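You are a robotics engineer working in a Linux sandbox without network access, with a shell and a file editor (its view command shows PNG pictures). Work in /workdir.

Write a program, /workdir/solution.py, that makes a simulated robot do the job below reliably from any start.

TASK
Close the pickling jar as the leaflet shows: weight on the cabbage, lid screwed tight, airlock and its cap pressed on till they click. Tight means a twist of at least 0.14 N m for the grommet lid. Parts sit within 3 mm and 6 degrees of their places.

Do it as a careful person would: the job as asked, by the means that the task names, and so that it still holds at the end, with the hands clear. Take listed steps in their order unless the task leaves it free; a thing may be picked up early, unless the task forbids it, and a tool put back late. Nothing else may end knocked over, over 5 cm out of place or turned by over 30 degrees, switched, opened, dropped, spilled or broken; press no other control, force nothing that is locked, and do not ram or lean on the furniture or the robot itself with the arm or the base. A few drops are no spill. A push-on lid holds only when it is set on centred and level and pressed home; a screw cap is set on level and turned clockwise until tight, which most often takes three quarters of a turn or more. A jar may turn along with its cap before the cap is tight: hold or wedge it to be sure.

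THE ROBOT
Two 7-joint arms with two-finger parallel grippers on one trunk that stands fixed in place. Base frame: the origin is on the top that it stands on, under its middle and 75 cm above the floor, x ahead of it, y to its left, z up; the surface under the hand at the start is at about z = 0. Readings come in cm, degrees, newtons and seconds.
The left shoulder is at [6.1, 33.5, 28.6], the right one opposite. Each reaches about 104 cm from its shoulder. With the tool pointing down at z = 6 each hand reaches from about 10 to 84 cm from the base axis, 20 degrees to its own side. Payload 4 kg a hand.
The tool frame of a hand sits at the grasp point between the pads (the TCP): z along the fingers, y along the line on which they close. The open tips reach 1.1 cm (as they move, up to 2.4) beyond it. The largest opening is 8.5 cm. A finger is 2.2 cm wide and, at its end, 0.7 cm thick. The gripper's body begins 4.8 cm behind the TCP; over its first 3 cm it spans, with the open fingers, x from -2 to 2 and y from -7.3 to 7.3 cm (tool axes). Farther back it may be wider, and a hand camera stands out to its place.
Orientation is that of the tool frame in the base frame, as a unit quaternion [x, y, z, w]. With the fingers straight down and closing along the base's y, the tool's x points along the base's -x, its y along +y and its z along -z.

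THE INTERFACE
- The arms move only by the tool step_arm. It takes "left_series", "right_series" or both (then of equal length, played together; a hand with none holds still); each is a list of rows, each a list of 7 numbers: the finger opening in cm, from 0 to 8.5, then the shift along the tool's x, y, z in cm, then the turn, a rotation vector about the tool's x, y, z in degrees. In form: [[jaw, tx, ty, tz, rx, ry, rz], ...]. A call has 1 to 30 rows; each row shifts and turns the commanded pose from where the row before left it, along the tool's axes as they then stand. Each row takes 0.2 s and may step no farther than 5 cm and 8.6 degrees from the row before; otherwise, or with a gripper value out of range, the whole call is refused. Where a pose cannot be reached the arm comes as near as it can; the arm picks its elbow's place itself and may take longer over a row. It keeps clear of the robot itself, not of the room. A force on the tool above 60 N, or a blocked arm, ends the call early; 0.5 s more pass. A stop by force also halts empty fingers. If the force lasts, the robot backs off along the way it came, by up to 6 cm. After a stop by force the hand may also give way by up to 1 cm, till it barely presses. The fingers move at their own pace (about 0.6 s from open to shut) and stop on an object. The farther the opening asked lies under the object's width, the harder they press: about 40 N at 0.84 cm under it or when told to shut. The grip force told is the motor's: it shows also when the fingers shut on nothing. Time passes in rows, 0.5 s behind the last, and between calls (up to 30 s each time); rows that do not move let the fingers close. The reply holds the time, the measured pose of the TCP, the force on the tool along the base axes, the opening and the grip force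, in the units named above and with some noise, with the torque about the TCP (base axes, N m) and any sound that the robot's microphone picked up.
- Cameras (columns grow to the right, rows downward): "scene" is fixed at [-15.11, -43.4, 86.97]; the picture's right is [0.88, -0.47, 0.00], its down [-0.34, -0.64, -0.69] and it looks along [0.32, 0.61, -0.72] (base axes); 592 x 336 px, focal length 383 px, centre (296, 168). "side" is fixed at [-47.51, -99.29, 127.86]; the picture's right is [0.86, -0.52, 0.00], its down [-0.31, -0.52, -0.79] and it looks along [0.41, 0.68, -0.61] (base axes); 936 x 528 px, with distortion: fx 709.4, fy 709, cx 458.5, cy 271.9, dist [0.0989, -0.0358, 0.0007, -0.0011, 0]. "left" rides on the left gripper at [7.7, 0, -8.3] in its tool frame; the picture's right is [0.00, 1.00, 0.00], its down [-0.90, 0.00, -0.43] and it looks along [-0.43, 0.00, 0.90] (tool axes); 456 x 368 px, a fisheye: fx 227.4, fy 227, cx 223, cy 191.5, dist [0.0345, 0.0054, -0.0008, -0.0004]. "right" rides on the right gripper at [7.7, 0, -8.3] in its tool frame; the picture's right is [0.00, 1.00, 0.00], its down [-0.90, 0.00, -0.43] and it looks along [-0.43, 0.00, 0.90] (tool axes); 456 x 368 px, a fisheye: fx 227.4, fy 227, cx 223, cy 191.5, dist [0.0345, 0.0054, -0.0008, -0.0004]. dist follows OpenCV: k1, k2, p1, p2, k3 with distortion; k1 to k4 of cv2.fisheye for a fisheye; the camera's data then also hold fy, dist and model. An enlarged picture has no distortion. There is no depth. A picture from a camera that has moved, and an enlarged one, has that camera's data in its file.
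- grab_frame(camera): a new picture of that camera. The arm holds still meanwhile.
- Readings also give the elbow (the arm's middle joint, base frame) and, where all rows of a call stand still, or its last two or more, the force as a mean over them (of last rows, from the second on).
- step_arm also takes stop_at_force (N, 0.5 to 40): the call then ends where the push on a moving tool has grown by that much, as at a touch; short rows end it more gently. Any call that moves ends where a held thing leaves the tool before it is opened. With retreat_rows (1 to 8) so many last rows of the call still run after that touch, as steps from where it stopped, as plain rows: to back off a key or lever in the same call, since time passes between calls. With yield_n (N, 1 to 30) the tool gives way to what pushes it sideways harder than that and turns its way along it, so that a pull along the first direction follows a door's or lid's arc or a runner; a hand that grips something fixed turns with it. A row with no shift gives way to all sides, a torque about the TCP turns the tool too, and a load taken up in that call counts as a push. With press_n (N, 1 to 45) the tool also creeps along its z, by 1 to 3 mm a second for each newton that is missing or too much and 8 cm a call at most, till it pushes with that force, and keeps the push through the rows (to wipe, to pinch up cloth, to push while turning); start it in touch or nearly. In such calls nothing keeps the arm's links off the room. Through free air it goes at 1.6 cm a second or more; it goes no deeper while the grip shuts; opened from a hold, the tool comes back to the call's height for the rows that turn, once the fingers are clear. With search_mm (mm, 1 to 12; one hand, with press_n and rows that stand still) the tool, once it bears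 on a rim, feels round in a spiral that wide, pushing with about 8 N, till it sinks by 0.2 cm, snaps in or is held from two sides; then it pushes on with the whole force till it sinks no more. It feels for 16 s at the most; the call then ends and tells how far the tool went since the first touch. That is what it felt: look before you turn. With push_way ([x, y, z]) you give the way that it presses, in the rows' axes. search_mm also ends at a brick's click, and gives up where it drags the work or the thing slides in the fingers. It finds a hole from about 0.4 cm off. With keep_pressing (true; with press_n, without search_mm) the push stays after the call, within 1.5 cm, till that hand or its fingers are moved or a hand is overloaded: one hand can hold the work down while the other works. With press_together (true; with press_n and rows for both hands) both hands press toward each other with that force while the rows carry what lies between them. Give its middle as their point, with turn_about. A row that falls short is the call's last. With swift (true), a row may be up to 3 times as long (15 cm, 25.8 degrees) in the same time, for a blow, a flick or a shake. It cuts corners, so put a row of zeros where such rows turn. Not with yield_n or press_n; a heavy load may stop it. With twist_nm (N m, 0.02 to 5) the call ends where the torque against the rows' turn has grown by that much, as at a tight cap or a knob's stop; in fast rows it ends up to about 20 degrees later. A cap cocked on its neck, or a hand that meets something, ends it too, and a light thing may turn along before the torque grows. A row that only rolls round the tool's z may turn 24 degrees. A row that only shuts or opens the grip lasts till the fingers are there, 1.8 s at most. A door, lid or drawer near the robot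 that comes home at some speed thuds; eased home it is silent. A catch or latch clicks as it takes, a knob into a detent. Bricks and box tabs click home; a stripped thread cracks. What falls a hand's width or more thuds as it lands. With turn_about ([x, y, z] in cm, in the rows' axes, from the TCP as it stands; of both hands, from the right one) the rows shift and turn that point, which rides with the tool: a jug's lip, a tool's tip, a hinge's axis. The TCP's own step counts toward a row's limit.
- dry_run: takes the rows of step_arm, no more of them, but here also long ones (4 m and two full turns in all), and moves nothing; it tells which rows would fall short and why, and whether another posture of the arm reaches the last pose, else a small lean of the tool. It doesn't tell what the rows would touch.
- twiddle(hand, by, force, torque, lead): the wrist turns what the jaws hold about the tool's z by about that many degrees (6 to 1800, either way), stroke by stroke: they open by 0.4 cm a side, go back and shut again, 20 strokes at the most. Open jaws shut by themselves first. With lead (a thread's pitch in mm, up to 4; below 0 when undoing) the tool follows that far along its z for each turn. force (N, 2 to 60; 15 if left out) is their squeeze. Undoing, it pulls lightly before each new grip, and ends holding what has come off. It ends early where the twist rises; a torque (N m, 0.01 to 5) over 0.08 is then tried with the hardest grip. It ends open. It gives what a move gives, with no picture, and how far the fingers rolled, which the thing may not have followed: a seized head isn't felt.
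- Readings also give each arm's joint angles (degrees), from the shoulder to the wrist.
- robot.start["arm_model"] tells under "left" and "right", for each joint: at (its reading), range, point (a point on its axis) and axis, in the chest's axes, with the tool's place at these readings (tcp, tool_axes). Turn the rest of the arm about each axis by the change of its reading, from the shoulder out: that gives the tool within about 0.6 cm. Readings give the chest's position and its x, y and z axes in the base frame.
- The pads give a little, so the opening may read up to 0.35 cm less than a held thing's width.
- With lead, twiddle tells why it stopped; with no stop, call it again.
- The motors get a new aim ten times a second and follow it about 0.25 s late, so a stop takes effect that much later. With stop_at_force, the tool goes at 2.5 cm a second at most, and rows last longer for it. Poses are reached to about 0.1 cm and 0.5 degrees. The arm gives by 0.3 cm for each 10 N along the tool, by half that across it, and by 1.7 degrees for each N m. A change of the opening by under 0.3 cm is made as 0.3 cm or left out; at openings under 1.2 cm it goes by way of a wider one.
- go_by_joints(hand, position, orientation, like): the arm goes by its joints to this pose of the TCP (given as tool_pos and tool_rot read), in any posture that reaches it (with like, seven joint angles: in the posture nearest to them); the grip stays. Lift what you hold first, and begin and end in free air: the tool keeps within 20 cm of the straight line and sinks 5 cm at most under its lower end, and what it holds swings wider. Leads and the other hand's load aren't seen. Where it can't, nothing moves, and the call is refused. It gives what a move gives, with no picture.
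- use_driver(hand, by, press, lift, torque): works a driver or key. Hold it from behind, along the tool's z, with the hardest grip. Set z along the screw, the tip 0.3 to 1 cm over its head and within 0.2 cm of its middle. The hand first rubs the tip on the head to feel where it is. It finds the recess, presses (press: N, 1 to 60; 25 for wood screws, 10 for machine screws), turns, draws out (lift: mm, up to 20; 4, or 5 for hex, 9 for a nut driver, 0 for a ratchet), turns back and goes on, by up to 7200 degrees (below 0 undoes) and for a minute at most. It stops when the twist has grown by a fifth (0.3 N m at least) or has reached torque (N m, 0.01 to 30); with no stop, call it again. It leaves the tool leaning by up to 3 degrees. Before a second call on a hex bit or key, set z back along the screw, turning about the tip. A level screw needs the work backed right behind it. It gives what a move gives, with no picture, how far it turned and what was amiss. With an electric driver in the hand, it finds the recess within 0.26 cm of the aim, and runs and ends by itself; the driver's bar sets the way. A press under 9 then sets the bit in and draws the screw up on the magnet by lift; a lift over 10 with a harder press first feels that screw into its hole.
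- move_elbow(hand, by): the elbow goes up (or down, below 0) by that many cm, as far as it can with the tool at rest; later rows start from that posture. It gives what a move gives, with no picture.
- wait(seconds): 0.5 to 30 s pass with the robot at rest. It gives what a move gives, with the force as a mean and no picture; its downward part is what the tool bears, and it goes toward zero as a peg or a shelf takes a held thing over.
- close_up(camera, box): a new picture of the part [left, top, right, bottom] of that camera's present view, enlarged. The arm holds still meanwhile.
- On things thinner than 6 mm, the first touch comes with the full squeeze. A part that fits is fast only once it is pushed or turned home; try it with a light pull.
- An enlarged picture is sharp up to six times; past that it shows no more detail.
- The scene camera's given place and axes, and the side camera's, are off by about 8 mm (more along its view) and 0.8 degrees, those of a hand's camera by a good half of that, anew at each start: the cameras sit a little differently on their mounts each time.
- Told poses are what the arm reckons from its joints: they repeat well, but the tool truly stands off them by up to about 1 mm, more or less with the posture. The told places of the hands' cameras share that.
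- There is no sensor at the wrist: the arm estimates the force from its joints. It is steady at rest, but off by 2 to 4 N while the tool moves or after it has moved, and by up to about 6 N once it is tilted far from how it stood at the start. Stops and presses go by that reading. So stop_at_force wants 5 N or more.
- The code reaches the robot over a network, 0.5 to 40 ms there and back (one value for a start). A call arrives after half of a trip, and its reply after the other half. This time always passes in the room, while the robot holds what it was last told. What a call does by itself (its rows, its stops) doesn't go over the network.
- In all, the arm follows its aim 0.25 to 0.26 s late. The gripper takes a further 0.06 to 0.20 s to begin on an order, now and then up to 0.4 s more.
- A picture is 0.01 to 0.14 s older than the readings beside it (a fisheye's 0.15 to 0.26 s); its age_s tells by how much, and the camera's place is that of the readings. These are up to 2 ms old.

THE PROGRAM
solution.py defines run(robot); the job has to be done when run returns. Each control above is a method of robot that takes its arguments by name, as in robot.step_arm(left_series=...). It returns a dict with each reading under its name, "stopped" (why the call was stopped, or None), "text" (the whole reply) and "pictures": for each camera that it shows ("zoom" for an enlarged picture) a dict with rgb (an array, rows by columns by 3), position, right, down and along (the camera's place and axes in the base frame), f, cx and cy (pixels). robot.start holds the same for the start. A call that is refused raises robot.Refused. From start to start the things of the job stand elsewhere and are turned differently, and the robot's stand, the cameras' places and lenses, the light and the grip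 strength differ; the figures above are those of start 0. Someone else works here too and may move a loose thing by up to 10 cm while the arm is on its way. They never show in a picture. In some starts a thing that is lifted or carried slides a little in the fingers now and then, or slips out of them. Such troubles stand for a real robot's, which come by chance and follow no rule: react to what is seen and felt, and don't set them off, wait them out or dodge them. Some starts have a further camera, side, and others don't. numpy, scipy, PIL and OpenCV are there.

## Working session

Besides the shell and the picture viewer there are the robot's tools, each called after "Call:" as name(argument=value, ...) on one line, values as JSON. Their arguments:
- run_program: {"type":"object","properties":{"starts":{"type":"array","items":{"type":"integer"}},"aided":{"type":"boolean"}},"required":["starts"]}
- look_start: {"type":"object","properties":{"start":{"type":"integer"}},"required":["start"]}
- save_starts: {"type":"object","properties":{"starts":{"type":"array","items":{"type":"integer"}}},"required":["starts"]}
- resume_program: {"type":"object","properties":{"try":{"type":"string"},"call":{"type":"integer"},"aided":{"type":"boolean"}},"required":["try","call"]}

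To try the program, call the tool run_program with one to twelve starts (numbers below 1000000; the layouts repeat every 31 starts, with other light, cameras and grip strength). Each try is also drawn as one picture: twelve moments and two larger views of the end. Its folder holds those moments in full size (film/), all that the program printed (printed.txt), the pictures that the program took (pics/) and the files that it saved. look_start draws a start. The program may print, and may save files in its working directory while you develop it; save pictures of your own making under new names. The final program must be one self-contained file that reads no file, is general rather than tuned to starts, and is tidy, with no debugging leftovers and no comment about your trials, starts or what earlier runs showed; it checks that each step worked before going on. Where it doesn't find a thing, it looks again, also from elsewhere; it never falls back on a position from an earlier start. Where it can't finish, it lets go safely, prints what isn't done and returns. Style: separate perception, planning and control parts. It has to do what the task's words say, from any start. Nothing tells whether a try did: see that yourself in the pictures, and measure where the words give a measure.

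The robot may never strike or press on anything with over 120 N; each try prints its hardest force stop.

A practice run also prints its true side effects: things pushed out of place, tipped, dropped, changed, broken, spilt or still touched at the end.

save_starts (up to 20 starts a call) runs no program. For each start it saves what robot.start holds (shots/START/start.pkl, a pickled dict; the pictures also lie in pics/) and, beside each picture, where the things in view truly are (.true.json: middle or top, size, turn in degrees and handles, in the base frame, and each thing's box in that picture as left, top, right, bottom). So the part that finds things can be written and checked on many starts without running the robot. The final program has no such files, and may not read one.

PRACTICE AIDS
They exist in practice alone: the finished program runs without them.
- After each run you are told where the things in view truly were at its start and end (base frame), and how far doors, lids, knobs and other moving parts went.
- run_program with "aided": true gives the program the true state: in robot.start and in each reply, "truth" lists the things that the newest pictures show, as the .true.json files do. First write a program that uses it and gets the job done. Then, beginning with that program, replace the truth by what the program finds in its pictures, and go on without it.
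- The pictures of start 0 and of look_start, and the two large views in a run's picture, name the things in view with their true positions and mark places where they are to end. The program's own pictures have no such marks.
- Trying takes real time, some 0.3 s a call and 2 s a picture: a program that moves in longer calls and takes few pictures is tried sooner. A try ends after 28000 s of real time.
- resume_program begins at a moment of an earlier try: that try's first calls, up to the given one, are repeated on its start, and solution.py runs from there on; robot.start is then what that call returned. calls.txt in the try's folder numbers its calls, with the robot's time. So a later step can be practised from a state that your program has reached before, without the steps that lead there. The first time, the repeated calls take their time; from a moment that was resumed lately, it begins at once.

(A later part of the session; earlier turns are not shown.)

Call:
run_program(starts=[1274,1275,1278,1279,1280,1281,1282,1283,1284,1285])

```text
start 1274: the program ran to its end; ended at 504 s after 315 calls; force stops 0; side effects: none; picture: runs/083_start1274/film.png
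truly, at the start (base frame, cm): pickling jar middle [22.0, 2.0, 7.8], turned -90.0 degrees; pickle weight middle [29.0, -17.9, 2.9], turned 27.0 degrees; float bell middle [21.3, -13.5, 3.7], turned -121.0 degrees; grommet lid middle [27.8, 15.5, 2.9], turned 119.0 degrees; airlock cup middle [12.3, 19.8, 2.8], turned -75.0 degrees; vent cap middle [13.1, -17.1, 2.1], turned 50.0 degrees; pickling leaflet middle [50.6, 2.0, 13.3], turned -90.0 degrees; bean jug middle [47.0, -27.1, 4.3], turned -90.0 degrees; pickling board middle [25.5, 3.0, 2.1], turned -90.0 degrees; masa ball middle [50.1, 29.9, 3.3]; masa ball middle [59.1, 28.9, 3.3]
truly, at the end (base frame, cm): pickling jar middle [21.9, 2.1, 7.8], turned -89.0 degrees; pickle weight middle [21.8, 2.3, 12.1], turned 10.0 degrees; float bell middle [21.9, 2.0, 20.7], turned -55.0 degrees; grommet lid middle [21.9, 2.1, 15.1], turned -71.0 degrees; airlock cup middle [21.9, 2.1, 18.7], turned -60.0 degrees; vent cap middle [21.9, 2.1, 23.3], turned 119.0 degrees; cherry stoner plunger middle [27.0, 79.0, 18.7], slid to -0.0 (shut 0.0, open 3.4); pickling board middle [25.5, 3.0, 2.1], turned -90.0 degrees; nutcracker lever middle [40.8, 60.0, 19.6], turned to -95.0 degrees (shut -95.0, open 0.0); pickling leaflet middle [50.6, 2.0, 13.3], turned -90.0 degrees
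truly, parts that move: cherry stoner plunger slides from 0 (shut) to 34 (open) mm: -0 at the start, -0 to -0 on the way, -0 at the end; nutcracker lever turns from -95 (shut) to 0 (open) degrees: -95 at the start, -95 to -95 on the way, -95 at the end
Trouble: the weight is no longer in the fingers
Trouble: the airlock cup is not quite where it was seen
The jar is closed.

start 1275: the program ran to its end; ended at 573 s after 322 calls; force stops 0; side effects: none; picture: runs/083_start1275/film.png
truly, at the start (base frame, cm): pickling jar middle [22.0, -38.0, 7.8], turned -90.0 degrees; pickle weight middle [28.4, -50.0, 2.9], turned 71.0 degrees; float bell middle [29.1, -59.3, 3.7], turned -58.0 degrees; grommet lid middle [28.8, -21.3, 2.9], turned 103.0 degrees; airlock cup middle [20.1, -15.7, 2.8], turned 86.0 degrees; vent cap middle [13.1, -46.8, 2.1], turned -11.0 degrees; bean jug middle [47.0, -67.1, 4.3], turned -90.0 degrees; nutcracker lever middle [40.8, 20.0, 19.6], turned to -95.0 degrees (shut -95.0, open 0.0); pastry dough middle [57.0, 4.0, 3.3]; butter churn crank middle [72.0, 23.1, 23.7], turned to -0.0 degrees (shut 0.0, open 360.0); masa ball middle [50.1, -10.1, 3.3]; masa ball middle [59.1, -11.1, 3.3]; pastry board middle [57.0, 0.0, 0.8], turned 180.0 degrees; pickling leaflet middle [52.0, -37.3, 13.3], turned -91.0 degrees; rolling pin middle [74.0, 1.0, 2.8], turned -90.0 degrees; scrap cup middle [55.0, 19.5, 3.0], turned 180.0 degrees
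truly, at the end (base frame, cm): pickling jar middle [22.0, -38.1, 7.8], turned -93.0 degrees; pickle weight middle [22.1, -38.3, 12.1], turned 18.0 degrees; float bell middle [22.1, -38.1, 20.7], turned 13.0 degrees; grommet lid middle [22.0, -38.1, 15.1], turned -150.0 degrees; airlock cup middle [22.0, -38.1, 18.7], turned 60.0 degrees; vent cap middle [22.0, -38.1, 23.3], turned -1.0 degrees; pickling board middle [25.5, -37.0, 2.1], turned -90.0 degrees; pickling leaflet middle [52.0, -37.3, 13.3], turned -91.0 degrees; cherry stoner plunger middle [27.0, 39.0, 18.7], slid to -0.0 (shut 0.0, open 3.4)
truly, parts that move: nutcracker lever turns from -95 (shut) to 0 (open) degrees: -95 at the start, -95 to -95 on the way, -95 at the end; butter churn crank turns from 0 (shut) to 360 (open) degrees: -0 at the start, -0 to -0 on the way, -0 at the end; cherry stoner plunger slides from 0 (shut) to 34 (open) mm: -0 at the start, -0 to -0 on the way, -0 at the end
Trouble: the airlock cup is not quite where it was seen
The jar is closed.

start 1278: the program ran to its end; ended at 499 s after 334 calls; force stops 0; side effects: none; picture: runs/083_start1278/film.png
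truly, at the start (base frame, cm): pickling jar middle [22.0, 2.0, 7.8], turned -90.0 degrees; pickle weight middle [32.8, -16.9, 2.9], turned 147.0 degrees; float bell middle [18.5, 18.6, 3.7], turned -23.0 degrees; grommet lid middle [29.2, 16.3, 2.9], turned 83.0 degrees; airlock cup middle [15.5, 13.4, 2.8], turned -107.0 degrees; vent cap middle [20.9, -16.8, 2.1], turned 90.0 degrees; nutcracker lever middle [40.8, 60.0, 19.6], turned to -95.0 degrees (shut -95.0, open 0.0); pickling leaflet middle [54.1, 2.8, 13.3], turned -89.0 degrees; pickling board middle [25.5, 3.0, 2.1], turned -90.0 degrees; butter churn crank middle [72.0, 63.1, 23.7], turned to -0.0 degrees (shut 0.0, open 360.0); bean jug middle [47.0, -27.1, 4.3], turned -90.0 degrees; pastry dough middle [57.1, 44.0, 3.3]; scrap cup middle [55.0, 59.5, 3.0], turned 180.0 degrees; cherry stoner plunger middle [27.0, 79.0, 18.7], slid to -0.0 (shut 0.0, open 3.4); masa ball middle [50.1, 29.9, 3.3]; pastry board middle [57.0, 40.0, 0.8], turned 180.0 degrees
truly, at the end (base frame, cm): pickling jar middle [22.1, 2.2, 7.8], turned -95.0 degrees; pickle weight middle [22.2, 2.2, 12.1], turned 90.0 degrees; float bell middle [22.2, 2.3, 20.7], turned -25.0 degrees; grommet lid middle [22.1, 2.2, 15.1], turned -105.0 degrees; airlock cup middle [22.1, 2.2, 18.7], turned -59.0 degrees; vent cap middle [22.1, 2.2, 23.3], turned 60.0 degrees; cherry stoner plunger middle [27.0, 79.0, 18.7], slid to -0.0 (shut 0.0, open 3.4); pickling board middle [25.5, 3.0, 2.1], turned -90.0 degrees; nutcracker lever middle [40.8, 60.0, 19.6], turned to -95.0 degrees (shut -95.0, open 0.0); pickling leaflet middle [54.1, 2.8, 13.3], turned -89.0 degrees
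truly, parts that move: nutcracker lever turns from -95 (shut) to 0 (open) degrees: -95 at the start, -95 to -95 on the way, -95 at the end; butter churn crank turns from 0 (shut) to 360 (open) degrees: -0 at the start, -0 to -0 on the way, -0 at the end; cherry stoner plunger slides from 0 (shut) to 34 (open) mm: -0 at the start, -0 to -0 on the way, -0 at the end
Trouble: the weight is no longer in the fingers
Trouble: the fingers did not close on the weight
Trouble: the weight is not quite where it was seen
The jar is closed.

start 1279: the program ran to its end; ended at 524 s after 334 calls; force stops 0; side effects: none; picture: runs/083_start1279/film.png
truly, at the start (base frame, cm): pickling jar middle [22.0, -3.0, 7.8], turned -90.0 degrees; pickle weight middle [27.9, -23.9, 2.9], turned -32.0 degrees; float bell middle [18.3, 10.9, 3.7], turned -101.0 degrees; grommet lid middle [33.4, 17.4, 2.9], turned 32.0 degrees; airlock cup middle [20.9, 22.0, 2.8], turned -157.0 degrees; vent cap middle [10.9, -23.5, 1.7], turned 68.0 degrees; pickling leaflet middle [50.5, -2.0, 13.3], turned -90.0 degrees; nutcracker lever middle [40.8, 55.0, 19.6], turned to -95.0 degrees (shut -95.0, open 0.0); masa ball middle [50.1, 24.9, 3.3]; pickling board middle [25.5, -2.0, 2.1], turned -90.0 degrees; bean jug middle [47.0, -32.1, 4.3], turned -90.0 degrees; masa ball middle [59.1, 23.9, 3.3]; pastry dough middle [57.1, 39.0, 3.3]; pastry board middle [57.0, 35.0, 0.8], turned 180.0 degrees
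truly, at the end (base frame, cm): pickling jar middle [21.9, -2.9, 7.8], turned -91.0 degrees; pickle weight middle [21.9, -2.9, 12.1], turned -13.0 degrees; float bell middle [21.9, -2.8, 20.7], turned -106.0 degrees; grommet lid middle [21.9, -2.9, 15.1], turned -152.0 degrees; airlock cup middle [21.9, -2.9, 18.7], turned -40.0 degrees; vent cap middle [21.9, -2.9, 23.3], turned 110.0 degrees; pickling board middle [25.5, -2.0, 2.1], turned -90.0 degrees; pickling leaflet middle [50.5, -2.0, 13.3], turned -90.0 degrees
truly, parts that move: nutcracker lever turns from -95 (shut) to 0 (open) degrees: -95 at the start, -95 to -95 on the way, -95 at the end; cherry stoner plunger slides from 0 (shut) to 34 (open) mm: -0 at the start, -0 to -0 on the way, -0 at the end
Trouble: the vent cap is not quite where it was seen
The jar is closed.

start 1280: the program ran to its end; ended at 758 s after 434 calls; force stops 0; side effects: none; picture: runs/083_start1280/film.png
truly, at the start (base frame, cm): pickling jar middle [22.0, -38.0, 7.8], turned -90.0 degrees; pickle weight middle [31.8, -56.1, 2.9], turned -95.0 degrees; float bell middle [13.7, -28.9, 3.7], turned -49.0 degrees; grommet lid middle [22.9, -15.9, 2.9], turned 46.0 degrees; airlock cup middle [13.5, -7.8, 1.7], turned 84.0 degrees; vent cap middle [11.2, -48.0, 1.8], turned 15.0 degrees; bean jug middle [47.0, -67.1, 4.3], turned -90.0 degrees; nutcracker lever middle [40.8, 20.0, 19.6], turned to -95.0 degrees (shut -95.0, open 0.0); pickling leaflet middle [52.6, -38.1, 13.3], turned -90.0 degrees; masa ball middle [50.1, -10.1, 3.3]; masa ball middle [59.1, -11.1, 3.3]; pastry dough middle [57.0, 4.0, 3.3]; pastry board middle [57.0, 0.0, 0.8], turned 180.0 degrees; pickling board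 middle [25.5, -37.0, 2.1], turned -90.0 degrees; butter churn crank middle [72.0, 23.1, 23.7], turned to -0.0 degrees (shut 0.0, open 360.0)
truly, at the end (base frame, cm): pickling jar middle [22.1, -38.0, 7.8], turned -94.0 degrees; pickle weight middle [22.1, -38.0, 12.1], turned -58.0 degrees; float bell middle [22.1, -38.0, 20.7], turned -27.0 degrees; grommet lid middle [22.1, -38.0, 15.1], turned -173.0 degrees; airlock cup middle [22.1, -38.0, 18.7], turned -1.0 degrees; vent cap middle [22.1, -38.0, 23.3], turned 114.0 degrees; pickling board middle [25.5, -37.0, 2.1], turned -90.0 degrees; cherry stoner plunger middle [27.0, 39.0, 18.7], slid to -0.0 (shut 0.0, open 3.4); pickling leaflet middle [52.6, -38.1, 13.3], turned -90.0 degrees
truly, parts that move: nutcracker lever turns from -95 (shut) to 0 (open) degrees: -95 at the start, -95 to -95 on the way, -95 at the end; butter churn crank turns from 0 (shut) to 360 (open) degrees: -0 at the start, -0 to -0 on the way, -0 at the end; cherry stoner plunger slides from 0 (shut) to 34 (open) mm: -0 at the start, -0 to -0 on the way, -0 at the end
Trouble: the weight does not stay in the middle
The jar is closed.

start 1281: the program ran to its end; ended at 574 s after 348 calls; force stops 0; side effects: none; picture: runs/083_start1281/film.png
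truly, at the start (base frame, cm): pickling jar middle [26.9, -23.4, 7.8], turned -91.0 degrees; pickle weight middle [39.0, -30.1, 2.9], turned 143.0 degrees; float bell middle [18.5, -42.8, 3.7], turned -113.0 degrees; grommet lid middle [39.3, -16.2, 2.9], turned -84.0 degrees; airlock cup middle [25.9, 2.6, 2.8], turned 84.0 degrees; vent cap middle [24.6, -33.4, 2.1], turned 115.0 degrees; pickling leaflet middle [55.5, -22.0, 13.3], turned -90.0 degrees; bean jug middle [52.0, -52.1, 4.3], turned -90.0 degrees; pickling board middle [30.4, -22.5, 2.1], turned -91.0 degrees; masa ball middle [55.1, 4.9, 3.3]
truly, at the end (base frame, cm): pickling jar middle [26.9, -23.4, 7.8], turned -94.0 degrees; pickle weight middle [26.8, -23.4, 12.1], turned -160.0 degrees; float bell middle [26.9, -23.4, 20.7], turned -117.0 degrees; grommet lid middle [26.9, -23.4, 15.1], turned 122.0 degrees; airlock cup middle [26.9, -23.4, 18.7], turned -60.0 degrees; vent cap middle [26.9, -23.4, 23.3], turned 106.0 degrees; cherry stoner plunger middle [32.0, 54.0, 18.7], slid to -0.0 (shut 0.0, open 3.4); pickling board middle [30.4, -22.5, 2.1], turned -91.0 degrees; pickling leaflet middle [55.5, -22.0, 13.3], turned -90.0 degrees
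truly, parts that move: cherry stoner plunger slides from 0 (shut) to 34 (open) mm: -0 at the start, -0 to -0 on the way, -0 at the end; nutcracker lever turns from -95 (shut) to 0 (open) degrees: -95 at the start, -95 to -95 on the way, -95 at the end
Trouble: the airlock cup is not quite where it was seen
The jar is closed.

start 1282: the program ran to its end; ended at 883 s after 472 calls; force stops 0; side effects: none; picture: runs/083_start1282/film.png
truly, at the start (base frame, cm): pickling jar middle [27.0, -33.0, 7.8], turned -90.0 degrees; pickle weight middle [30.6, -49.4, 2.9], turned -53.0 degrees; float bell middle [13.9, -30.3, 1.0], turned -91.0 degrees; grommet lid middle [29.8, -20.6, 2.9], turned 123.0 degrees; airlock cup middle [15.4, -5.2, 1.7], turned -143.0 degrees; vent cap middle [16.0, -50.8, 1.8], turned 54.0 degrees; pickling leaflet middle [55.5, -32.0, 13.3], turned -90.0 degrees; bean jug middle [52.0, -62.1, 4.3], turned -90.0 degrees; pickling board middle [30.5, -32.0, 2.1], turned -90.0 degrees; nutcracker lever middle [45.8, 25.0, 19.6], turned to -95.0 degrees (shut -95.0, open 0.0); masa ball middle [55.1, -5.1, 3.3]; masa ball middle [64.1, -6.1, 3.3]
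truly, at the end (base frame, cm): pickling jar middle [27.1, -33.0, 7.8], turned -93.0 degrees; pickle weight middle [27.1, -32.9, 12.1], turned 18.0 degrees; float bell middle [27.2, -32.9, 20.7], turned -35.0 degrees; grommet lid middle [27.1, -33.0, 15.1], turned -26.0 degrees; airlock cup middle [27.1, -33.0, 18.7], turned -100.0 degrees; vent cap middle [27.1, -33.0, 23.3], turned 150.0 degrees; pickling board middle [30.5, -32.0, 2.1], turned -90.0 degrees; cherry stoner plunger middle [32.0, 44.0, 18.7], slid to -0.0 (shut 0.0, open 3.4); pickling leaflet middle [55.5, -32.0, 13.3], turned -90.0 degrees
truly, parts that move: nutcracker lever turns from -95 (shut) to 0 (open) degrees: -95 at the start, -95 to -95 on the way, -95 at the end; cherry stoner plunger slides from 0 (shut) to 34 (open) mm: -0 at the start, -0 to -0 on the way, -0 at the end
Trouble: the airlock cup is no longer in the fingers
Trouble: the float bell is not quite where it was seen
The jar is closed.

start 1283: the program ran to its end; ended at 534 s after 331 calls; force stops 0; side effects: none; picture: runs/083_start1283/film.png
truly, at the start (base frame, cm): pickling jar middle [22.0, -3.0, 7.8], turned -90.0 degrees; pickle weight middle [34.4, -21.7, 2.9], turned 88.0 degrees; float bell middle [12.6, -8.0, 3.7], turned 142.0 degrees; grommet lid middle [25.4, 14.9, 2.9], turned -144.0 degrees; airlock cup middle [12.3, 22.9, 2.8], turned 32.0 degrees; vent cap middle [23.0, -26.5, 2.1], turned -70.0 degrees; pickling leaflet middle [53.2, -2.6, 13.3], turned -87.0 degrees; masa ball middle [50.1, 24.9, 3.3]; nutcracker lever middle [40.8, 55.0, 19.6], turned to -95.0 degrees (shut -95.0, open 0.0); masa ball middle [59.1, 23.9, 3.3]; pastry dough middle [57.1, 39.0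, 3.3]; bean jug middle [47.0, -32.1, 4.3], turned -90.0 degrees; pastry board middle [57.0, 35.0, 0.8], turned 180.0 degrees; pickling board middle [25.5, -2.0, 2.1], turned -90.0 degrees; nutcracker middle [28.5, 55.0, 3.4], turned -90.0 degrees; scrap cup middle [55.0, 54.5, 3.0], turned 180.0 degrees
truly, at the end (base frame, cm): pickling jar middle [22.0, -2.8, 7.8], turned -92.0 degrees; pickle weight middle [22.0, -2.8, 12.1], turned 155.0 degrees; float bell middle [22.0, -2.8, 20.7], turned 94.0 degrees; grommet lid middle [22.0, -2.8, 15.1], turned 23.0 degrees; airlock cup middle [22.0, -2.8, 18.7], turned -38.0 degrees; vent cap middle [22.0, -2.8, 23.3], turned -10.0 degrees; cherry stoner plunger middle [27.0, 74.0, 18.7], slid to -0.0 (shut 0.0, open 3.4); pickling board middle [25.5, -2.0, 2.1], turned -90.0 degrees; nutcracker lever middle [40.8, 55.0, 19.6], turned to -95.0 degrees (shut -95.0, open 0.0); pickling leaflet middle [53.2, -2.6, 13.3], turned -87.0 degrees
truly, parts that move: nutcracker lever turns from -95 (shut) to 0 (open) degrees: -95 at the start, -95 to -95 on the way, -95 at the end; cherry stoner plunger slides from 0 (shut) to 34 (open) mm: -0 at the start, -0 to -0 on the way, -0 at the end
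Trouble: the airlock cup is not quite where it was seen
The jar is closed.

start 1284: the program ran to its end; ended at 721 s after 421 calls; force stops 0; side effects: none; picture: runs/083_start1284/film.png
truly, at the start (base frame, cm): pickling jar middle [22.0, -3.0, 7.8], turned -90.0 degrees; pickle weight middle [31.2, -19.7, 2.9], turned -164.0 degrees; float bell middle [8.7, -4.2, 1.0], turned 90.0 degrees; grommet lid middle [28.7, 14.4, 2.9], turned 89.0 degrees; airlock cup middle [19.9, 20.8, 2.8], turned -21.0 degrees; vent cap middle [12.5, 5.2, 2.1], turned 12.0 degrees; pickling leaflet middle [50.5, -2.0, 13.3], turned -90.0 degrees; masa ball middle [50.1, 24.9, 3.3]; masa ball middle [59.1, 23.9, 3.3]; bean jug middle [47.0, -32.1, 4.3], turned -90.0 degrees; pastry dough middle [57.1, 39.0, 3.3]; pastry board middle [57.0, 35.0, 0.8], turned 180.0 degrees; nutcracker lever middle [40.8, 55.0, 19.6], turned to -95.0 degrees (shut -95.0, open 0.0); pickling board middle [25.5, -2.0, 2.1], turned -90.0 degrees; rolling pin middle [74.0, 36.0, 2.8], turned -90.0 degrees; butter churn crank middle [72.0, 58.1, 23.7], turned to -0.0 degrees (shut 0.0, open 360.0)
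truly, at the end (base frame, cm): pickling jar middle [22.1, -2.7, 7.8], turned -93.0 degrees; pickle weight middle [22.3, -2.6, 12.1], turned -179.0 degrees; float bell middle [22.1, -2.7, 20.7], turned 132.0 degrees; grommet lid middle [22.1, -2.7, 15.1], turned -84.0 degrees; airlock cup middle [22.1, -2.7, 18.7], turned -40.0 degrees; vent cap middle [22.1, -2.7, 23.3], turned -50.0 degrees; cherry stoner plunger middle [27.0, 74.0, 18.7], slid to -0.0 (shut 0.0, open 3.4); pickling board middle [25.5, -2.0, 2.1], turned -90.0 degrees; nutcracker lever middle [40.8, 55.0, 19.6], turned to -95.0 degrees (shut -95.0, open 0.0); pickling leaflet middle [50.5, -2.0, 13.3], turned -90.0 degrees
truly, parts that move: nutcracker lever turns from -95 (shut) to 0 (open) degrees: -95 at the start, -95 to -95 on the way, -95 at the end; butter churn crank turns from 0 (shut) to 360 (open) degrees: -0 at the start, -0 to -0 on the way, -0 at the end; cherry stoner plunger slides from 0 (shut) to 34 (open) mm: -0 at the start, -0 to -0 on the way, -0 at the end
Trouble: the airlock cup has slid in the fingers
The jar is closed.

start 1285: the program ran to its end; ended at 621 s after 366 calls; force stops 0; side effects: none; picture: runs/083_start1285/film.png
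truly, at the start (base frame, cm): pickling jar middle [22.0, 2.0, 7.8], turned -90.0 degrees; pickle weight middle [32.0, -18.2, 2.9], turned -88.0 degrees; float bell middle [9.3, 10.3, 1.0], turned 84.0 degrees; grommet lid middle [34.8, 12.5, 2.9], turned 94.0 degrees; airlock cup middle [12.7, 2.8, 2.8], turned 80.0 degrees; vent cap middle [12.4, -7.5, 2.1], turned 166.0 degrees; pickling leaflet middle [50.5, 3.0, 13.3], turned -90.0 degrees; bean jug middle [47.0, -27.1, 4.3], turned -90.0 degrees; masa ball middle [50.1, 29.9, 3.3]; nutcracker lever middle [40.8, 60.0, 19.6], turned to -95.0 degrees (shut -95.0, open 0.0); pickling board middle [25.5, 3.0, 2.1], turned -90.0 degrees; masa ball middle [59.1, 28.9, 3.3]; pastry dough middle [57.1, 44.0, 3.3]; pastry board middle [57.0, 40.0, 0.8], turned 180.0 degrees
truly, at the end (base frame, cm): pickling jar middle [22.0, 2.1, 7.8], turned -91.0 degrees; pickle weight middle [21.9, 2.0, 12.1], turned -38.0 degrees; float bell middle [21.9, 2.1, 20.7], turned 95.0 degrees; grommet lid middle [22.0, 2.1, 15.1], turned -81.0 degrees; airlock cup middle [22.0, 2.1, 18.7], turned -2.0 degrees; vent cap middle [22.0, 2.1, 23.3], turned 175.0 degrees; cherry stoner plunger middle [27.0, 79.0, 18.7], slid to -0.0 (shut 0.0, open 3.4); pickling board middle [25.5, 3.0, 2.1], turned -90.0 degrees; nutcracker lever middle [40.8, 60.0, 19.6], turned to -95.0 degrees (shut -95.0, open 0.0); pickling leaflet middle [50.5, 3.0, 13.3], turned -90.0 degrees
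truly, parts that move: nutcracker lever turns from -95 (shut) to 0 (open) degrees: -95 at the start, -95 to -95 on the way, -95 at the end; cherry stoner plunger slides from 0 (shut) to 34 (open) mm: -0 at the start, -0 to -0 on the way, -0 at the end
The jar is closed.
```

Call:
run_program(starts=[1286,1287,1288,1289,1290,1291,1292,1293,1294])

```text
start 1286: the program ran to its end; ended at 580 s after 389 calls; force stops 0; side effects: none; picture: runs/084_start1286/film.png
truly, at the start (base frame, cm): pickling jar middle [27.0, 7.0, 7.8], turned -90.0 degrees; pickle weight middle [40.3, 7.1, 2.9], turned 90.0 degrees; float bell middle [13.6, 24.5, 1.0], turned -90.0 degrees; grommet lid middle [38.5, 20.5, 2.9], turned -174.0 degrees; airlock cup middle [19.4, 18.2, 2.8], turned 24.0 degrees; vent cap middle [20.5, -9.5, 2.1], turned -90.0 degrees; nutcracker lever middle [45.8, 65.0, 19.6], turned to -95.0 degrees (shut -95.0, open 0.0); masa ball middle [55.1, 34.9, 3.3]; pastry dough middle [62.1, 49.0, 3.3]; pickling leaflet middle [58.1, 7.2, 13.3], turned -93.0 degrees; nutcracker middle [33.5, 65.0, 3.4], turned -90.0 degrees; pastry board middle [62.0, 45.0, 0.8], turned 180.0 degrees; pickling board middle [30.5, 8.0, 2.1], turned -90.0 degrees; masa ball middle [64.1, 33.9, 3.3]; scrap cup middle [60.0, 64.5, 3.0], turned 180.0 degrees; cherry stoner plunger middle [32.0, 84.0, 18.7], slid to -0.0 (shut 0.0, open 3.4)
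truly, at the end (base frame, cm): pickling jar middle [27.2, 7.2, 7.8], turned -95.0 degrees; pickle weight middle [27.2, 7.3, 12.1], turned 97.0 degrees; float bell middle [27.2, 7.1, 20.7], turned -103.0 degrees; grommet lid middle [27.2, 7.2, 15.1], turned 12.0 degrees; airlock cup middle [27.2, 7.2, 18.7], turned 161.0 degrees; vent cap middle [27.2, 7.2, 23.3], turned -60.0 degrees; pickling board middle [30.5, 8.0, 2.1], turned -90.0 degrees; cherry stoner plunger middle [32.0, 84.0, 18.7], slid to -0.0 (shut 0.0, open 3.4); nutcracker lever middle [45.8, 65.0, 19.6], turned to -95.0 degrees (shut -95.0, open 0.0); pickling leaflet middle [58.1, 7.2, 13.3], turned -93.0 degrees
truly, parts that move: nutcracker lever turns from -95 (shut) to 0 (open) degrees: -95 at the start, -95 to -95 on the way, -95 at the end; cherry stoner plunger slides from 0 (shut) to 34 (open) mm: -0 at the start, -0 to -0 on the way, -0 at the end
The jar is closed.

start 1287: the program ran to its end; ended at 940 s after 527 calls; force stops 0; side effects: none; picture: runs/084_start1287/film.png
truly, at the start (base frame, cm): pickling jar middle [22.1, -11.7, 7.8], turned -90.0 degrees; pickle weight middle [32.1, -25.3, 2.9], turned 144.0 degrees; float bell middle [8.6, -23.3, 1.0], turned -90.0 degrees; grommet lid middle [24.9, 6.3, 2.9], turned -168.0 degrees; airlock cup middle [27.5, 25.7, 1.8], turned -81.0 degrees; vent cap middle [18.6, -30.9, 2.1], turned -21.0 degrees; pickling leaflet middle [53.5, -12.6, 13.3], turned -90.0 degrees; masa ball middle [59.1, 13.9, 3.3]; masa ball middle [50.1, 14.9, 3.3]; bean jug middle [47.0, -42.1, 4.3], turned -90.0 degrees; pastry board middle [57.0, 25.0, 0.8], turned 180.0 degrees; pastry dough middle [57.1, 29.0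, 3.3]; pickling board middle [25.6, -10.6, 2.1], turned -90.0 degrees; rolling pin middle [74.0, 26.0, 2.8], turned -90.0 degrees; dough bowl middle [84.0, -10.0, 3.8], turned 180.0 degrees
truly, at the end (base frame, cm): pickling jar middle [22.2, -11.5, 7.8], turned -90.0 degrees; pickle weight middle [22.2, -11.3, 12.1], turned 104.0 degrees; float bell middle [22.1, -11.4, 20.7], turned 135.0 degrees; grommet lid middle [22.2, -11.5, 15.1], turned 50.0 degrees; airlock cup middle [22.2, -11.5, 18.7], turned 69.0 degrees; vent cap middle [22.2, -11.5, 23.3], turned -70.0 degrees; cherry stoner plunger middle [27.0, 64.0, 18.7], slid to -0.0 (shut 0.0, open 3.4); pickling board middle [25.6, -10.6, 2.1], turned -90.0 degrees; nutcracker lever middle [40.8, 45.0, 19.6], turned to -95.0 degrees (shut -95.0, open 0.0); pickling leaflet middle [53.5, -12.6, 13.3], turned -90.0 degrees
truly, parts that move: cherry stoner plunger slides from 0 (shut) to 34 (open) mm: -0 at the start, -0 to -0 on the way, -0 at the end; nutcracker lever turns from -95 (shut) to 0 (open) degrees: -95 at the start, -95 to -95 on the way, -95 at the end
Trouble: the lid is no longer in the fingers
Trouble: the float bell has slid in the fingers
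Trouble: the float bell caught on the way in
Trouble: the float bell caught on the way in
The jar is closed.

start 1288: the program ran to its end; ended at 636 s after 379 calls; force stops 0; side effects: none; picture: runs/084_start1288/film.png
truly, at the start (base frame, cm): pickling jar middle [22.0, -38.0, 7.8], turned -90.0 degrees; pickle weight middle [32.9, -55.3, 2.9], turned 179.0 degrees; float bell middle [16.2, -25.7, 3.7], turned -18.0 degrees; grommet lid middle [27.0, -21.0, 2.9], turned -18.0 degrees; airlock cup middle [19.1, -11.1, 2.8], turned 88.0 degrees; vent cap middle [11.0, -56.5, 1.8], turned 108.0 degrees; pickling leaflet middle [53.3, -37.6, 13.3], turned -87.0 degrees; nutcracker lever middle [40.8, 20.0, 19.6], turned to -95.0 degrees (shut -95.0, open 0.0); masa ball middle [50.1, -10.1, 3.3]; masa ball middle [59.1, -11.1, 3.3]; pastry dough middle [57.0, 4.0, 3.3]; bean jug middle [47.0, -67.1, 4.3], turned -90.0 degrees; pastry board middle [57.0, 0.0, 0.8], turned 180.0 degrees; pickling board middle [25.5, -37.0, 2.1], turned -90.0 degrees; butter churn crank middle [72.0, 23.1, 23.7], turned to -0.0 degrees (shut 0.0, open 360.0); scrap cup middle [55.0, 19.5, 3.0], turned 180.0 degrees
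truly, at the end (base frame, cm): pickling jar middle [22.1, -38.3, 7.8], turned -93.0 degrees; pickle weight middle [22.2, -38.4, 12.1], turned 114.0 degrees; float bell middle [22.1, -38.3, 20.7], turned 4.0 degrees; grommet lid middle [22.1, -38.3, 15.1], turned 98.0 degrees; airlock cup middle [22.1, -38.3, 18.7], turned 101.0 degrees; vent cap middle [22.1, -38.3, 23.3], turned 161.0 degrees; pickling board middle [25.5, -37.0, 2.1], turned -90.0 degrees; cherry stoner plunger middle [27.0, 39.0, 18.7], slid to -0.0 (shut 0.0, open 3.4); pickling leaflet middle [53.3, -37.6, 13.3], turned -87.0 degrees
truly, parts that move: nutcracker lever turns from -95 (shut) to 0 (open) degrees: -95 at the start, -95 to -95 on the way, -95 at the end; butter churn crank turns from 0 (shut) to 360 (open) degrees: -0 at the start, -0 to -0 on the way, -0 at the end; cherry stoner plunger slides from 0 (shut) to 34 (open) mm: -0 at the start, -0 to -0 on the way, -0 at the end
The jar is closed.

start 1289: the program ran to its end; ended at 544 s after 345 calls; force stops 0; side effects: none; picture: runs/084_start1289/film.png
truly, at the start (base frame, cm): pickling jar middle [22.0, 2.0, 7.8], turned -90.0 degrees; pickle weight middle [34.8, 10.2, 2.9], turned -39.0 degrees; float bell middle [17.9, 10.4, 3.7], turned 80.0 degrees; grommet lid middle [29.2, 23.8, 2.9], turned 81.0 degrees; airlock cup middle [20.5, 18.4, 2.8], turned -174.0 degrees; vent cap middle [22.5, -21.4, 2.1], turned 30.0 degrees; pickling leaflet middle [50.5, 3.0, 13.3], turned -90.0 degrees; nutcracker lever middle [40.8, 60.0, 19.6], turned to -95.0 degrees (shut -95.0, open 0.0); pickling board middle [25.5, 3.0, 2.1], turned -90.0 degrees; masa ball middle [50.1, 29.9, 3.3]; bean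 jug middle [47.0, -27.1, 4.3], turned -90.0 degrees; pastry dough middle [57.1, 44.0, 3.3]; masa ball middle [59.1, 28.9, 3.3]; pastry board middle [57.0, 40.0, 0.8], turned 180.0 degrees; butter churn crank middle [72.0, 63.1, 23.7], turned to -0.0 degrees (shut 0.0, open 360.0); scrap cup middle [55.0, 59.5, 3.0], turned 180.0 degrees
truly, at the end (base frame, cm): pickling jar middle [21.9, 2.2, 7.8], turned -94.0 degrees; pickle weight middle [21.9, 2.3, 12.1], turned -12.0 degrees; float bell middle [21.9, 2.1, 20.7], turned 46.0 degrees; grommet lid middle [21.9, 2.2, 15.1], turned -114.0 degrees; airlock cup middle [21.9, 2.2, 18.7], turned -60.0 degrees; vent cap middle [21.9, 2.2, 23.3], turned -40.0 degrees; cherry stoner plunger middle [27.0, 79.0, 18.7], slid to -0.0 (shut 0.0, open 3.4); pickling board middle [25.5, 3.0, 2.1], turned -90.0 degrees; nutcracker lever middle [40.8, 60.0, 19.6], turned to -95.0 degrees (shut -95.0, open 0.0); pickling leaflet middle [50.5, 3.0, 13.3], turned -90.0 degrees
truly, parts that move: nutcracker lever turns from -95 (shut) to 0 (open) degrees: -95 at the start, -95 to -95 on the way, -95 at the end; butter churn crank turns from 0 (shut) to 360 (open) degrees: -0 at the start, -0 to -0 on the way, -0 at the end; cherry stoner plunger slides from 0 (shut) to 34 (open) mm: -0 at the start, -0 to -0 on the way, -0 at the end
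The jar is closed.

start 1290: the program ran to its end; ended at 852 s after 485 calls; force stops 0; side effects: none; picture: runs/084_start1290/film.png
truly, at the start (base frame, cm): pickling jar middle [22.0, -38.0, 7.8], turned -90.0 degrees; pickle weight middle [33.5, -48.1, 2.9], turned -107.0 degrees; float bell middle [20.3, -58.5, 3.7], turned -97.0 degrees; grommet lid middle [28.1, -22.1, 2.9], turned 95.0 degrees; airlock cup middle [24.8, -13.4, 2.8], turned 176.0 degrees; vent cap middle [21.4, -51.1, 2.1], turned 61.0 degrees; pickling leaflet middle [50.5, -37.0, 13.3], turned -90.0 degrees; masa ball middle [50.1, -10.1, 3.3]; masa ball middle [59.1, -11.1, 3.3]; pastry dough middle [57.0, 4.0, 3.3]; pastry board middle [57.0, 0.0, 0.8], turned 180.0 degrees; bean jug middle [47.0, -67.1, 4.3], turned -90.0 degrees; nutcracker lever middle [40.8, 20.0, 19.6], turned to -95.0 degrees (shut -95.0, open 0.0); butter churn crank middle [72.0, 23.1, 23.7], turned to -0.0 degrees (shut 0.0, open 360.0); rolling pin middle [74.0, 1.0, 2.8], turned -90.0 degrees; scrap cup middle [55.0, 19.5, 3.0], turned 180.0 degrees
truly, at the end (base frame, cm): pickling jar middle [22.1, -38.1, 7.8], turned -94.0 degrees; pickle weight middle [22.2, -38.2, 12.1], turned -42.0 degrees; float bell middle [22.2, -38.2, 20.7], turned -16.0 degrees; grommet lid middle [22.1, -38.1, 15.1], turned -143.0 degrees; airlock cup middle [22.1, -38.1, 18.7], turned 100.0 degrees; vent cap middle [22.1, -38.1, 23.3], turned 93.0 degrees; pickling board middle [25.5, -37.0, 2.1], turned -90.0 degrees; pickling leaflet middle [50.5, -37.0, 13.3], turned -90.0 degrees; cherry stoner plunger middle [27.0, 39.0, 18.7], slid to -0.0 (shut 0.0, open 3.4)
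truly, parts that move: nutcracker lever turns from -95 (shut) to 0 (open) degrees: -95 at the start, -95 to -95 on the way, -95 at the end; butter churn crank turns from 0 (shut) to 360 (open) degrees: -0 at the start, -0 to -0 on the way, -0 at the end; cherry stoner plunger slides from 0 (shut) to 34 (open) mm: -0 at the start, -0 to -0 on the way, -0 at the end
Trouble: the fingers did not close on the weight
Trouble: the weight is not quite where it was seen
The jar is closed.

start 1291: the program ran to its end; ended at 609 s after 370 calls; force stops 0; side effects: none; picture: runs/084_start1291/film.png
truly, at the start (base frame, cm): pickling jar middle [21.9, 1.2, 7.8], turned -89.0 degrees; pickle weight middle [27.2, -14.4, 2.9], turned -157.0 degrees; float bell middle [17.7, -8.9, 3.7], turned 3.0 degrees; grommet lid middle [25.6, 21.9, 2.9], turned -56.0 degrees; airlock cup middle [11.8, 22.0, 2.8], turned 169.0 degrees; vent cap middle [16.9, -15.1, 2.1], turned 136.0 degrees; masa ball middle [50.1, 29.9, 3.3]; nutcracker lever middle [40.8, 60.0, 19.6], turned to -95.0 degrees (shut -95.0, open 0.0); masa ball middle [59.1, 28.9, 3.3]; pastry dough middle [57.1, 44.0, 3.3]; pickling leaflet middle [50.5, 3.0, 13.3], turned -90.0 degrees; pastry board middle [57.0, 40.0, 0.8], turned 180.0 degrees; pickling board middle [25.4, 2.3, 2.1], turned -89.0 degrees; bean jug middle [47.0, -27.1, 4.3], turned -90.0 degrees; scrap cup middle [55.0, 59.5, 3.0], turned 180.0 degrees; nutcracker middle [28.5, 60.0, 3.4], turned -90.0 degrees
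truly, at the end (base frame, cm): pickling jar middle [22.0, 1.4, 7.8], turned -89.0 degrees; pickle weight middle [22.0, 1.3, 12.1], turned 163.0 degrees; float bell middle [22.1, 1.4, 20.7], turned 54.0 degrees; grommet lid middle [22.0, 1.4, 15.1], turned 125.0 degrees; airlock cup middle [22.0, 1.4, 18.7], turned -140.0 degrees; vent cap middle [22.0, 1.4, 23.3], turned 108.0 degrees; cherry stoner plunger middle [27.0, 79.0, 18.7], slid to -0.0 (shut 0.0, open 3.4); pickling board middle [25.5, 2.3, 2.1], turned -90.0 degrees; nutcracker lever middle [40.8, 60.0, 19.6], turned to -95.0 degrees (shut -95.0, open 0.0); pickling leaflet middle [50.5, 3.0, 13.3], turned -90.0 degrees
truly, parts that move: nutcracker lever turns from -95 (shut) to 0 (open) degrees: -95 at the start, -95 to -95 on the way, -95 at the end; cherry stoner plunger slides from 0 (shut) to 34 (open) mm: -0 at the start, -0 to -0 on the way, -0 at the end
The jar is closed.

start 1292: the program ran to its end; ended at 666 s after 407 calls; force stops 0; side effects: none; picture: runs/084_start1292/film.png
truly, at the start (base frame, cm): pickling jar middle [22.0, 2.0, 7.8], turned -90.0 degrees; pickle weight middle [31.4, -17.6, 2.9], turned 12.0 degrees; float bell middle [21.0, 11.4, 3.7], turned -132.0 degrees; grommet lid middle [24.7, 19.6, 2.9], turned 168.0 degrees; airlock cup middle [24.1, 28.3, 2.8], turned -175.0 degrees; vent cap middle [17.8, -17.1, 2.1], turned -166.0 degrees; nutcracker lever middle [40.8, 60.0, 19.6], turned to -95.0 degrees (shut -95.0, open 0.0); pickling leaflet middle [53.1, 2.1, 13.3], turned -88.0 degrees; butter churn crank middle [72.0, 63.1, 23.7], turned to -0.0 degrees (shut 0.0, open 360.0); pastry dough middle [57.1, 44.0, 3.3];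 pickling board middle [25.5, 3.0, 2.1], turned -90.0 degrees; masa ball middle [50.1, 29.9, 3.3]; pastry board middle [57.0, 40.0, 0.8], turned 180.0 degrees; scrap cup middle [55.0, 59.5, 3.0], turned 180.0 degrees; masa ball middle [59.1, 28.9, 3.3]; walnut middle [48.8, 68.9, 1.9], turned 1.0 degrees
truly, at the end (base frame, cm): pickling jar middle [22.0, 2.1, 7.8], turned -90.0 degrees; pickle weight middle [21.9, 2.2, 12.1], turned 87.0 degrees; float bell middle [21.9, 2.1, 20.7], turned -135.0 degrees; grommet lid middle [22.0, 2.1, 15.1], turned -2.0 degrees; airlock cup middle [22.0, 2.1, 18.7], turned -75.0 degrees; vent cap middle [22.0, 2.1, 23.3], turned -55.0 degrees; cherry stoner plunger middle [27.0, 79.0, 18.7], slid to -0.0 (shut 0.0, open 3.4); pickling board middle [25.5, 3.0, 2.1], turned -90.0 degrees; nutcracker lever middle [40.8, 60.0, 19.6], turned to -95.0 degrees (shut -95.0, open 0.0); pickling leaflet middle [53.1, 2.1, 13.3], turned -88.0 degrees
truly, parts that move: nutcracker lever turns from -95 (shut) to 0 (open) degrees: -95 at the start, -95 to -95 on the way, -95 at the end; butter churn crank turns from 0 (shut) to 360 (open) degrees: -0 at the start, -0 to -0 on the way, -0 at the end; cherry stoner plunger slides from 0 (shut) to 34 (open) mm: -0 at the start, -0 to -0 on the way, -0 at the end
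Trouble: the airlock cup is no longer in the fingers
The jar is closed.

start 1293: the program ran to its end; ended at 612 s after 355 calls; force stops 0; side effects: none; picture: runs/084_start1293/film.png
truly, at the start (base frame, cm): pickling jar middle [22.2, -37.9, 7.8], turned -90.0 degrees; pickle weight middle [29.2, -54.1, 2.9], turned 19.0 degrees; float bell middle [21.4, -56.6, 3.7], turned -4.0 degrees; grommet lid middle [26.1, -19.7, 2.9], turned 61.0 degrees; airlock cup middle [15.2, -28.7, 2.8], turned 68.0 degrees; vent cap middle [11.4, -56.7, 1.9], turned 87.0 degrees; masa ball middle [50.1, -10.1, 3.3]; masa ball middle [59.1, -11.1, 3.3]; pastry dough middle [57.0, 4.0, 3.3]; pastry board middle [57.0, 0.0, 0.8], turned 180.0 degrees; nutcracker lever middle [40.8, 20.0, 19.6], turned to -95.0 degrees (shut -95.0, open 0.0); rolling pin middle [74.0, 1.0, 2.8], turned -90.0 degrees; pickling leaflet middle [52.3, -37.4, 13.3], turned -90.0 degrees; butter churn crank middle [72.0, 23.1, 23.7], turned to -0.0 degrees (shut 0.0, open 360.0); scrap cup middle [55.0, 19.5, 3.0], turned 180.0 degrees; bean jug middle [47.0, -67.1, 4.3], turned -90.0 degrees
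truly, at the end (base frame, cm): pickling jar middle [22.1, -38.0, 7.8], turned -90.0 degrees; pickle weight middle [22.2, -38.0, 12.1], turned -91.0 degrees; float bell middle [22.2, -38.0, 20.7], turned 65.0 degrees; grommet lid middle [22.1, -38.0, 15.1], turned 172.0 degrees; airlock cup middle [22.1, -38.0, 18.7], turned 61.0 degrees; vent cap middle [22.1, -38.0, 23.3], turned 147.0 degrees; pickling board middle [25.7, -37.0, 2.1], turned -90.0 degrees; pickling leaflet middle [52.3, -37.4, 13.3], turned -90.0 degrees; cherry stoner plunger middle [27.0, 39.0, 18.7], slid to -0.0 (shut 0.0, open 3.4)
truly, parts that move: nutcracker lever turns from -95 (shut) to 0 (open) degrees: -95 at the start, -95 to -95 on the way, -95 at the end; butter churn crank turns from 0 (shut) to 360 (open) degrees: -0 at the start, -0 to -0 on the way, -0 at the end; cherry stoner plunger slides from 0 (shut) to 34 (open) mm: -0 at the start, -0 to -0 on the way, -0 at the end
Trouble: the airlock cup has slid in the fingers
The jar is closed.

start 1294: the program ran to its end; ended at 486 s after 317 calls; force stops 0; side effects: none; picture: runs/084_start1294/film.png
truly, at the start (base frame, cm): pickling jar middle [22.0, 2.0, 7.8], turned -90.0 degrees; pickle weight middle [32.7, -17.6, 2.9], turned -11.0 degrees; float bell middle [20.1, -14.8, 3.7], turned -2.0 degrees; grommet lid middle [28.2, 20.7, 2.9], turned 83.0 degrees; airlock cup middle [19.1, 18.5, 2.8], turned -19.0 degrees; vent cap middle [12.6, 6.2, 2.1], turned -178.0 degrees; masa ball middle [50.1, 29.9, 3.3]; masa ball middle [59.1, 28.9, 3.3]; pickling leaflet middle [51.4, 2.4, 13.3], turned -92.0 degrees; nutcracker lever middle [40.8, 60.0, 19.6], turned to -95.0 degrees (shut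 -95.0, open 0.0); pastry dough middle [57.1, 44.0, 3.3]; pastry board middle [57.0, 40.0, 0.8], turned 180.0 degrees; bean jug middle [47.0, -27.1, 4.3], turned -90.0 degrees; pickling board middle [25.5, 3.0, 2.1], turned -90.0 degrees; rolling pin middle [74.0, 41.0, 2.8], turned -90.0 degrees; butter churn crank middle [72.0, 63.1, 23.7], turned to -0.0 degrees (shut 0.0, open 360.0)
truly, at the end (base frame, cm): pickling jar middle [22.2, 2.0, 7.8], turned -90.0 degrees; pickle weight middle [22.1, 1.9, 12.1], turned -30.0 degrees; float bell middle [22.2, 1.9, 20.7], turned 44.0 degrees; grommet lid middle [22.2, 1.9, 15.1], turned -128.0 degrees; airlock cup middle [22.2, 1.9, 18.7], turned -40.0 degrees; vent cap middle [22.2, 1.9, 23.3], turned 102.0 degrees; cherry stoner plunger middle [27.0, 79.0, 18.7], slid to -0.0 (shut 0.0, open 3.4); pickling board middle [25.5, 3.0, 2.1], turned -90.0 degrees; nutcracker lever middle [40.8, 60.0, 19.6], turned to -95.0 degrees (shut -95.0, open 0.0); pickling leaflet middle [51.4, 2.4, 13.3], turned -92.0 degrees
truly, parts that move: nutcracker lever turns from -95 (shut) to 0 (open) degrees: -95 at the start, -95 to -95 on the way, -95 at the end; butter churn crank turns from 0 (shut) to 360 (open) degrees: -0 at the start, -0 to -0 on the way, -0 at the end; cherry stoner plunger slides from 0 (shut) to 34 (open) mm: -0 at the start, -0 to -0 on the way, -0 at the end
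The jar is closed.
```

```bash
cd /workdir && ls runs/083_start1274 runs/083_start1274/film | head -40; grep -n "def " src/f_job.py
```

```text
runs/083_start1274:
calls.txt
film
film.png
pics
printed.txt
solution.py

runs/083_start1274/film:
00_0s.png
01_46s.png
02_65s.png
03_92s.png
04_113s.png
05_151s.png
06_178s.png
07_221s.png
08_267s.png
09_355s.png
10_420s.png
11_504s.png
24:    def __init__(self, robot):
40:    def other(self, hand):
43:    def claim(self, hand):
47:    def hover(self, hand, x, y):
55:    def find_board(self):
67:    def forget(self, part):
72:    def note(self, part, fit):
80:    def survey(self, parts, spots=LOOKOUTS):
95:    def find_all(self, parts, spots=LOOKOUTS):
100:    def find_on_jar(self, part):
114:    def approach(self, hand, part, choices, distance=22.0):
119:    def inspect(self, hand, part, azimuths=range(0, 360, 45)):
126:    def sight(self, hand, part):
143:    def measure_jar(self, hand):
147:    def sight_lid(self, hand):
157:    def confirm_jar(self, hand):
167:    def landmark(self):
171:    def shift_jar(self, spot):
175:    def sight_load(self, hand):
185:    def calibrate(self, hand):
211:    def ready(self, hand):
220:    def prepare(self):
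231:    def come_by(self, route, part):
254:    def reached(self, ways):
273:    def loosen(self, hand):
282:    def take(self, ways):
296:    def hand_over(self, giver):
317:    def put_down(self, hand):
332:    def move_into_the_open(self, part):
339:    def rake(self, part):
357:    def fetch(self, part):
386:    def bring(self, hand):
408:    def standing_off(self, hand):
412:    def let_go(self, hand, above=0.0, clearance=1.0):
419:    def set_on(self, part, highest):
434:    def check(self, hand, part):
452:    def off_centre(self, part):
455:    def centre(self, part):
475:    def lay_in(self, part):
493:    def stroke(self, hand, grasp, start):
514:    def tighten_lid(self):
524:    def screw_on(self):
532:    def press_until_click(self, hand, forces):
539:    def press_home(self, part):
548:    def click_on(self, part):
564:    def withdraw(self):
572:    def recover(self):
585:    def attempt(self, step, recover):
598:    def leave(self):
606:    def unload(self):
613:    def do(self):
628:def run(robot):
```

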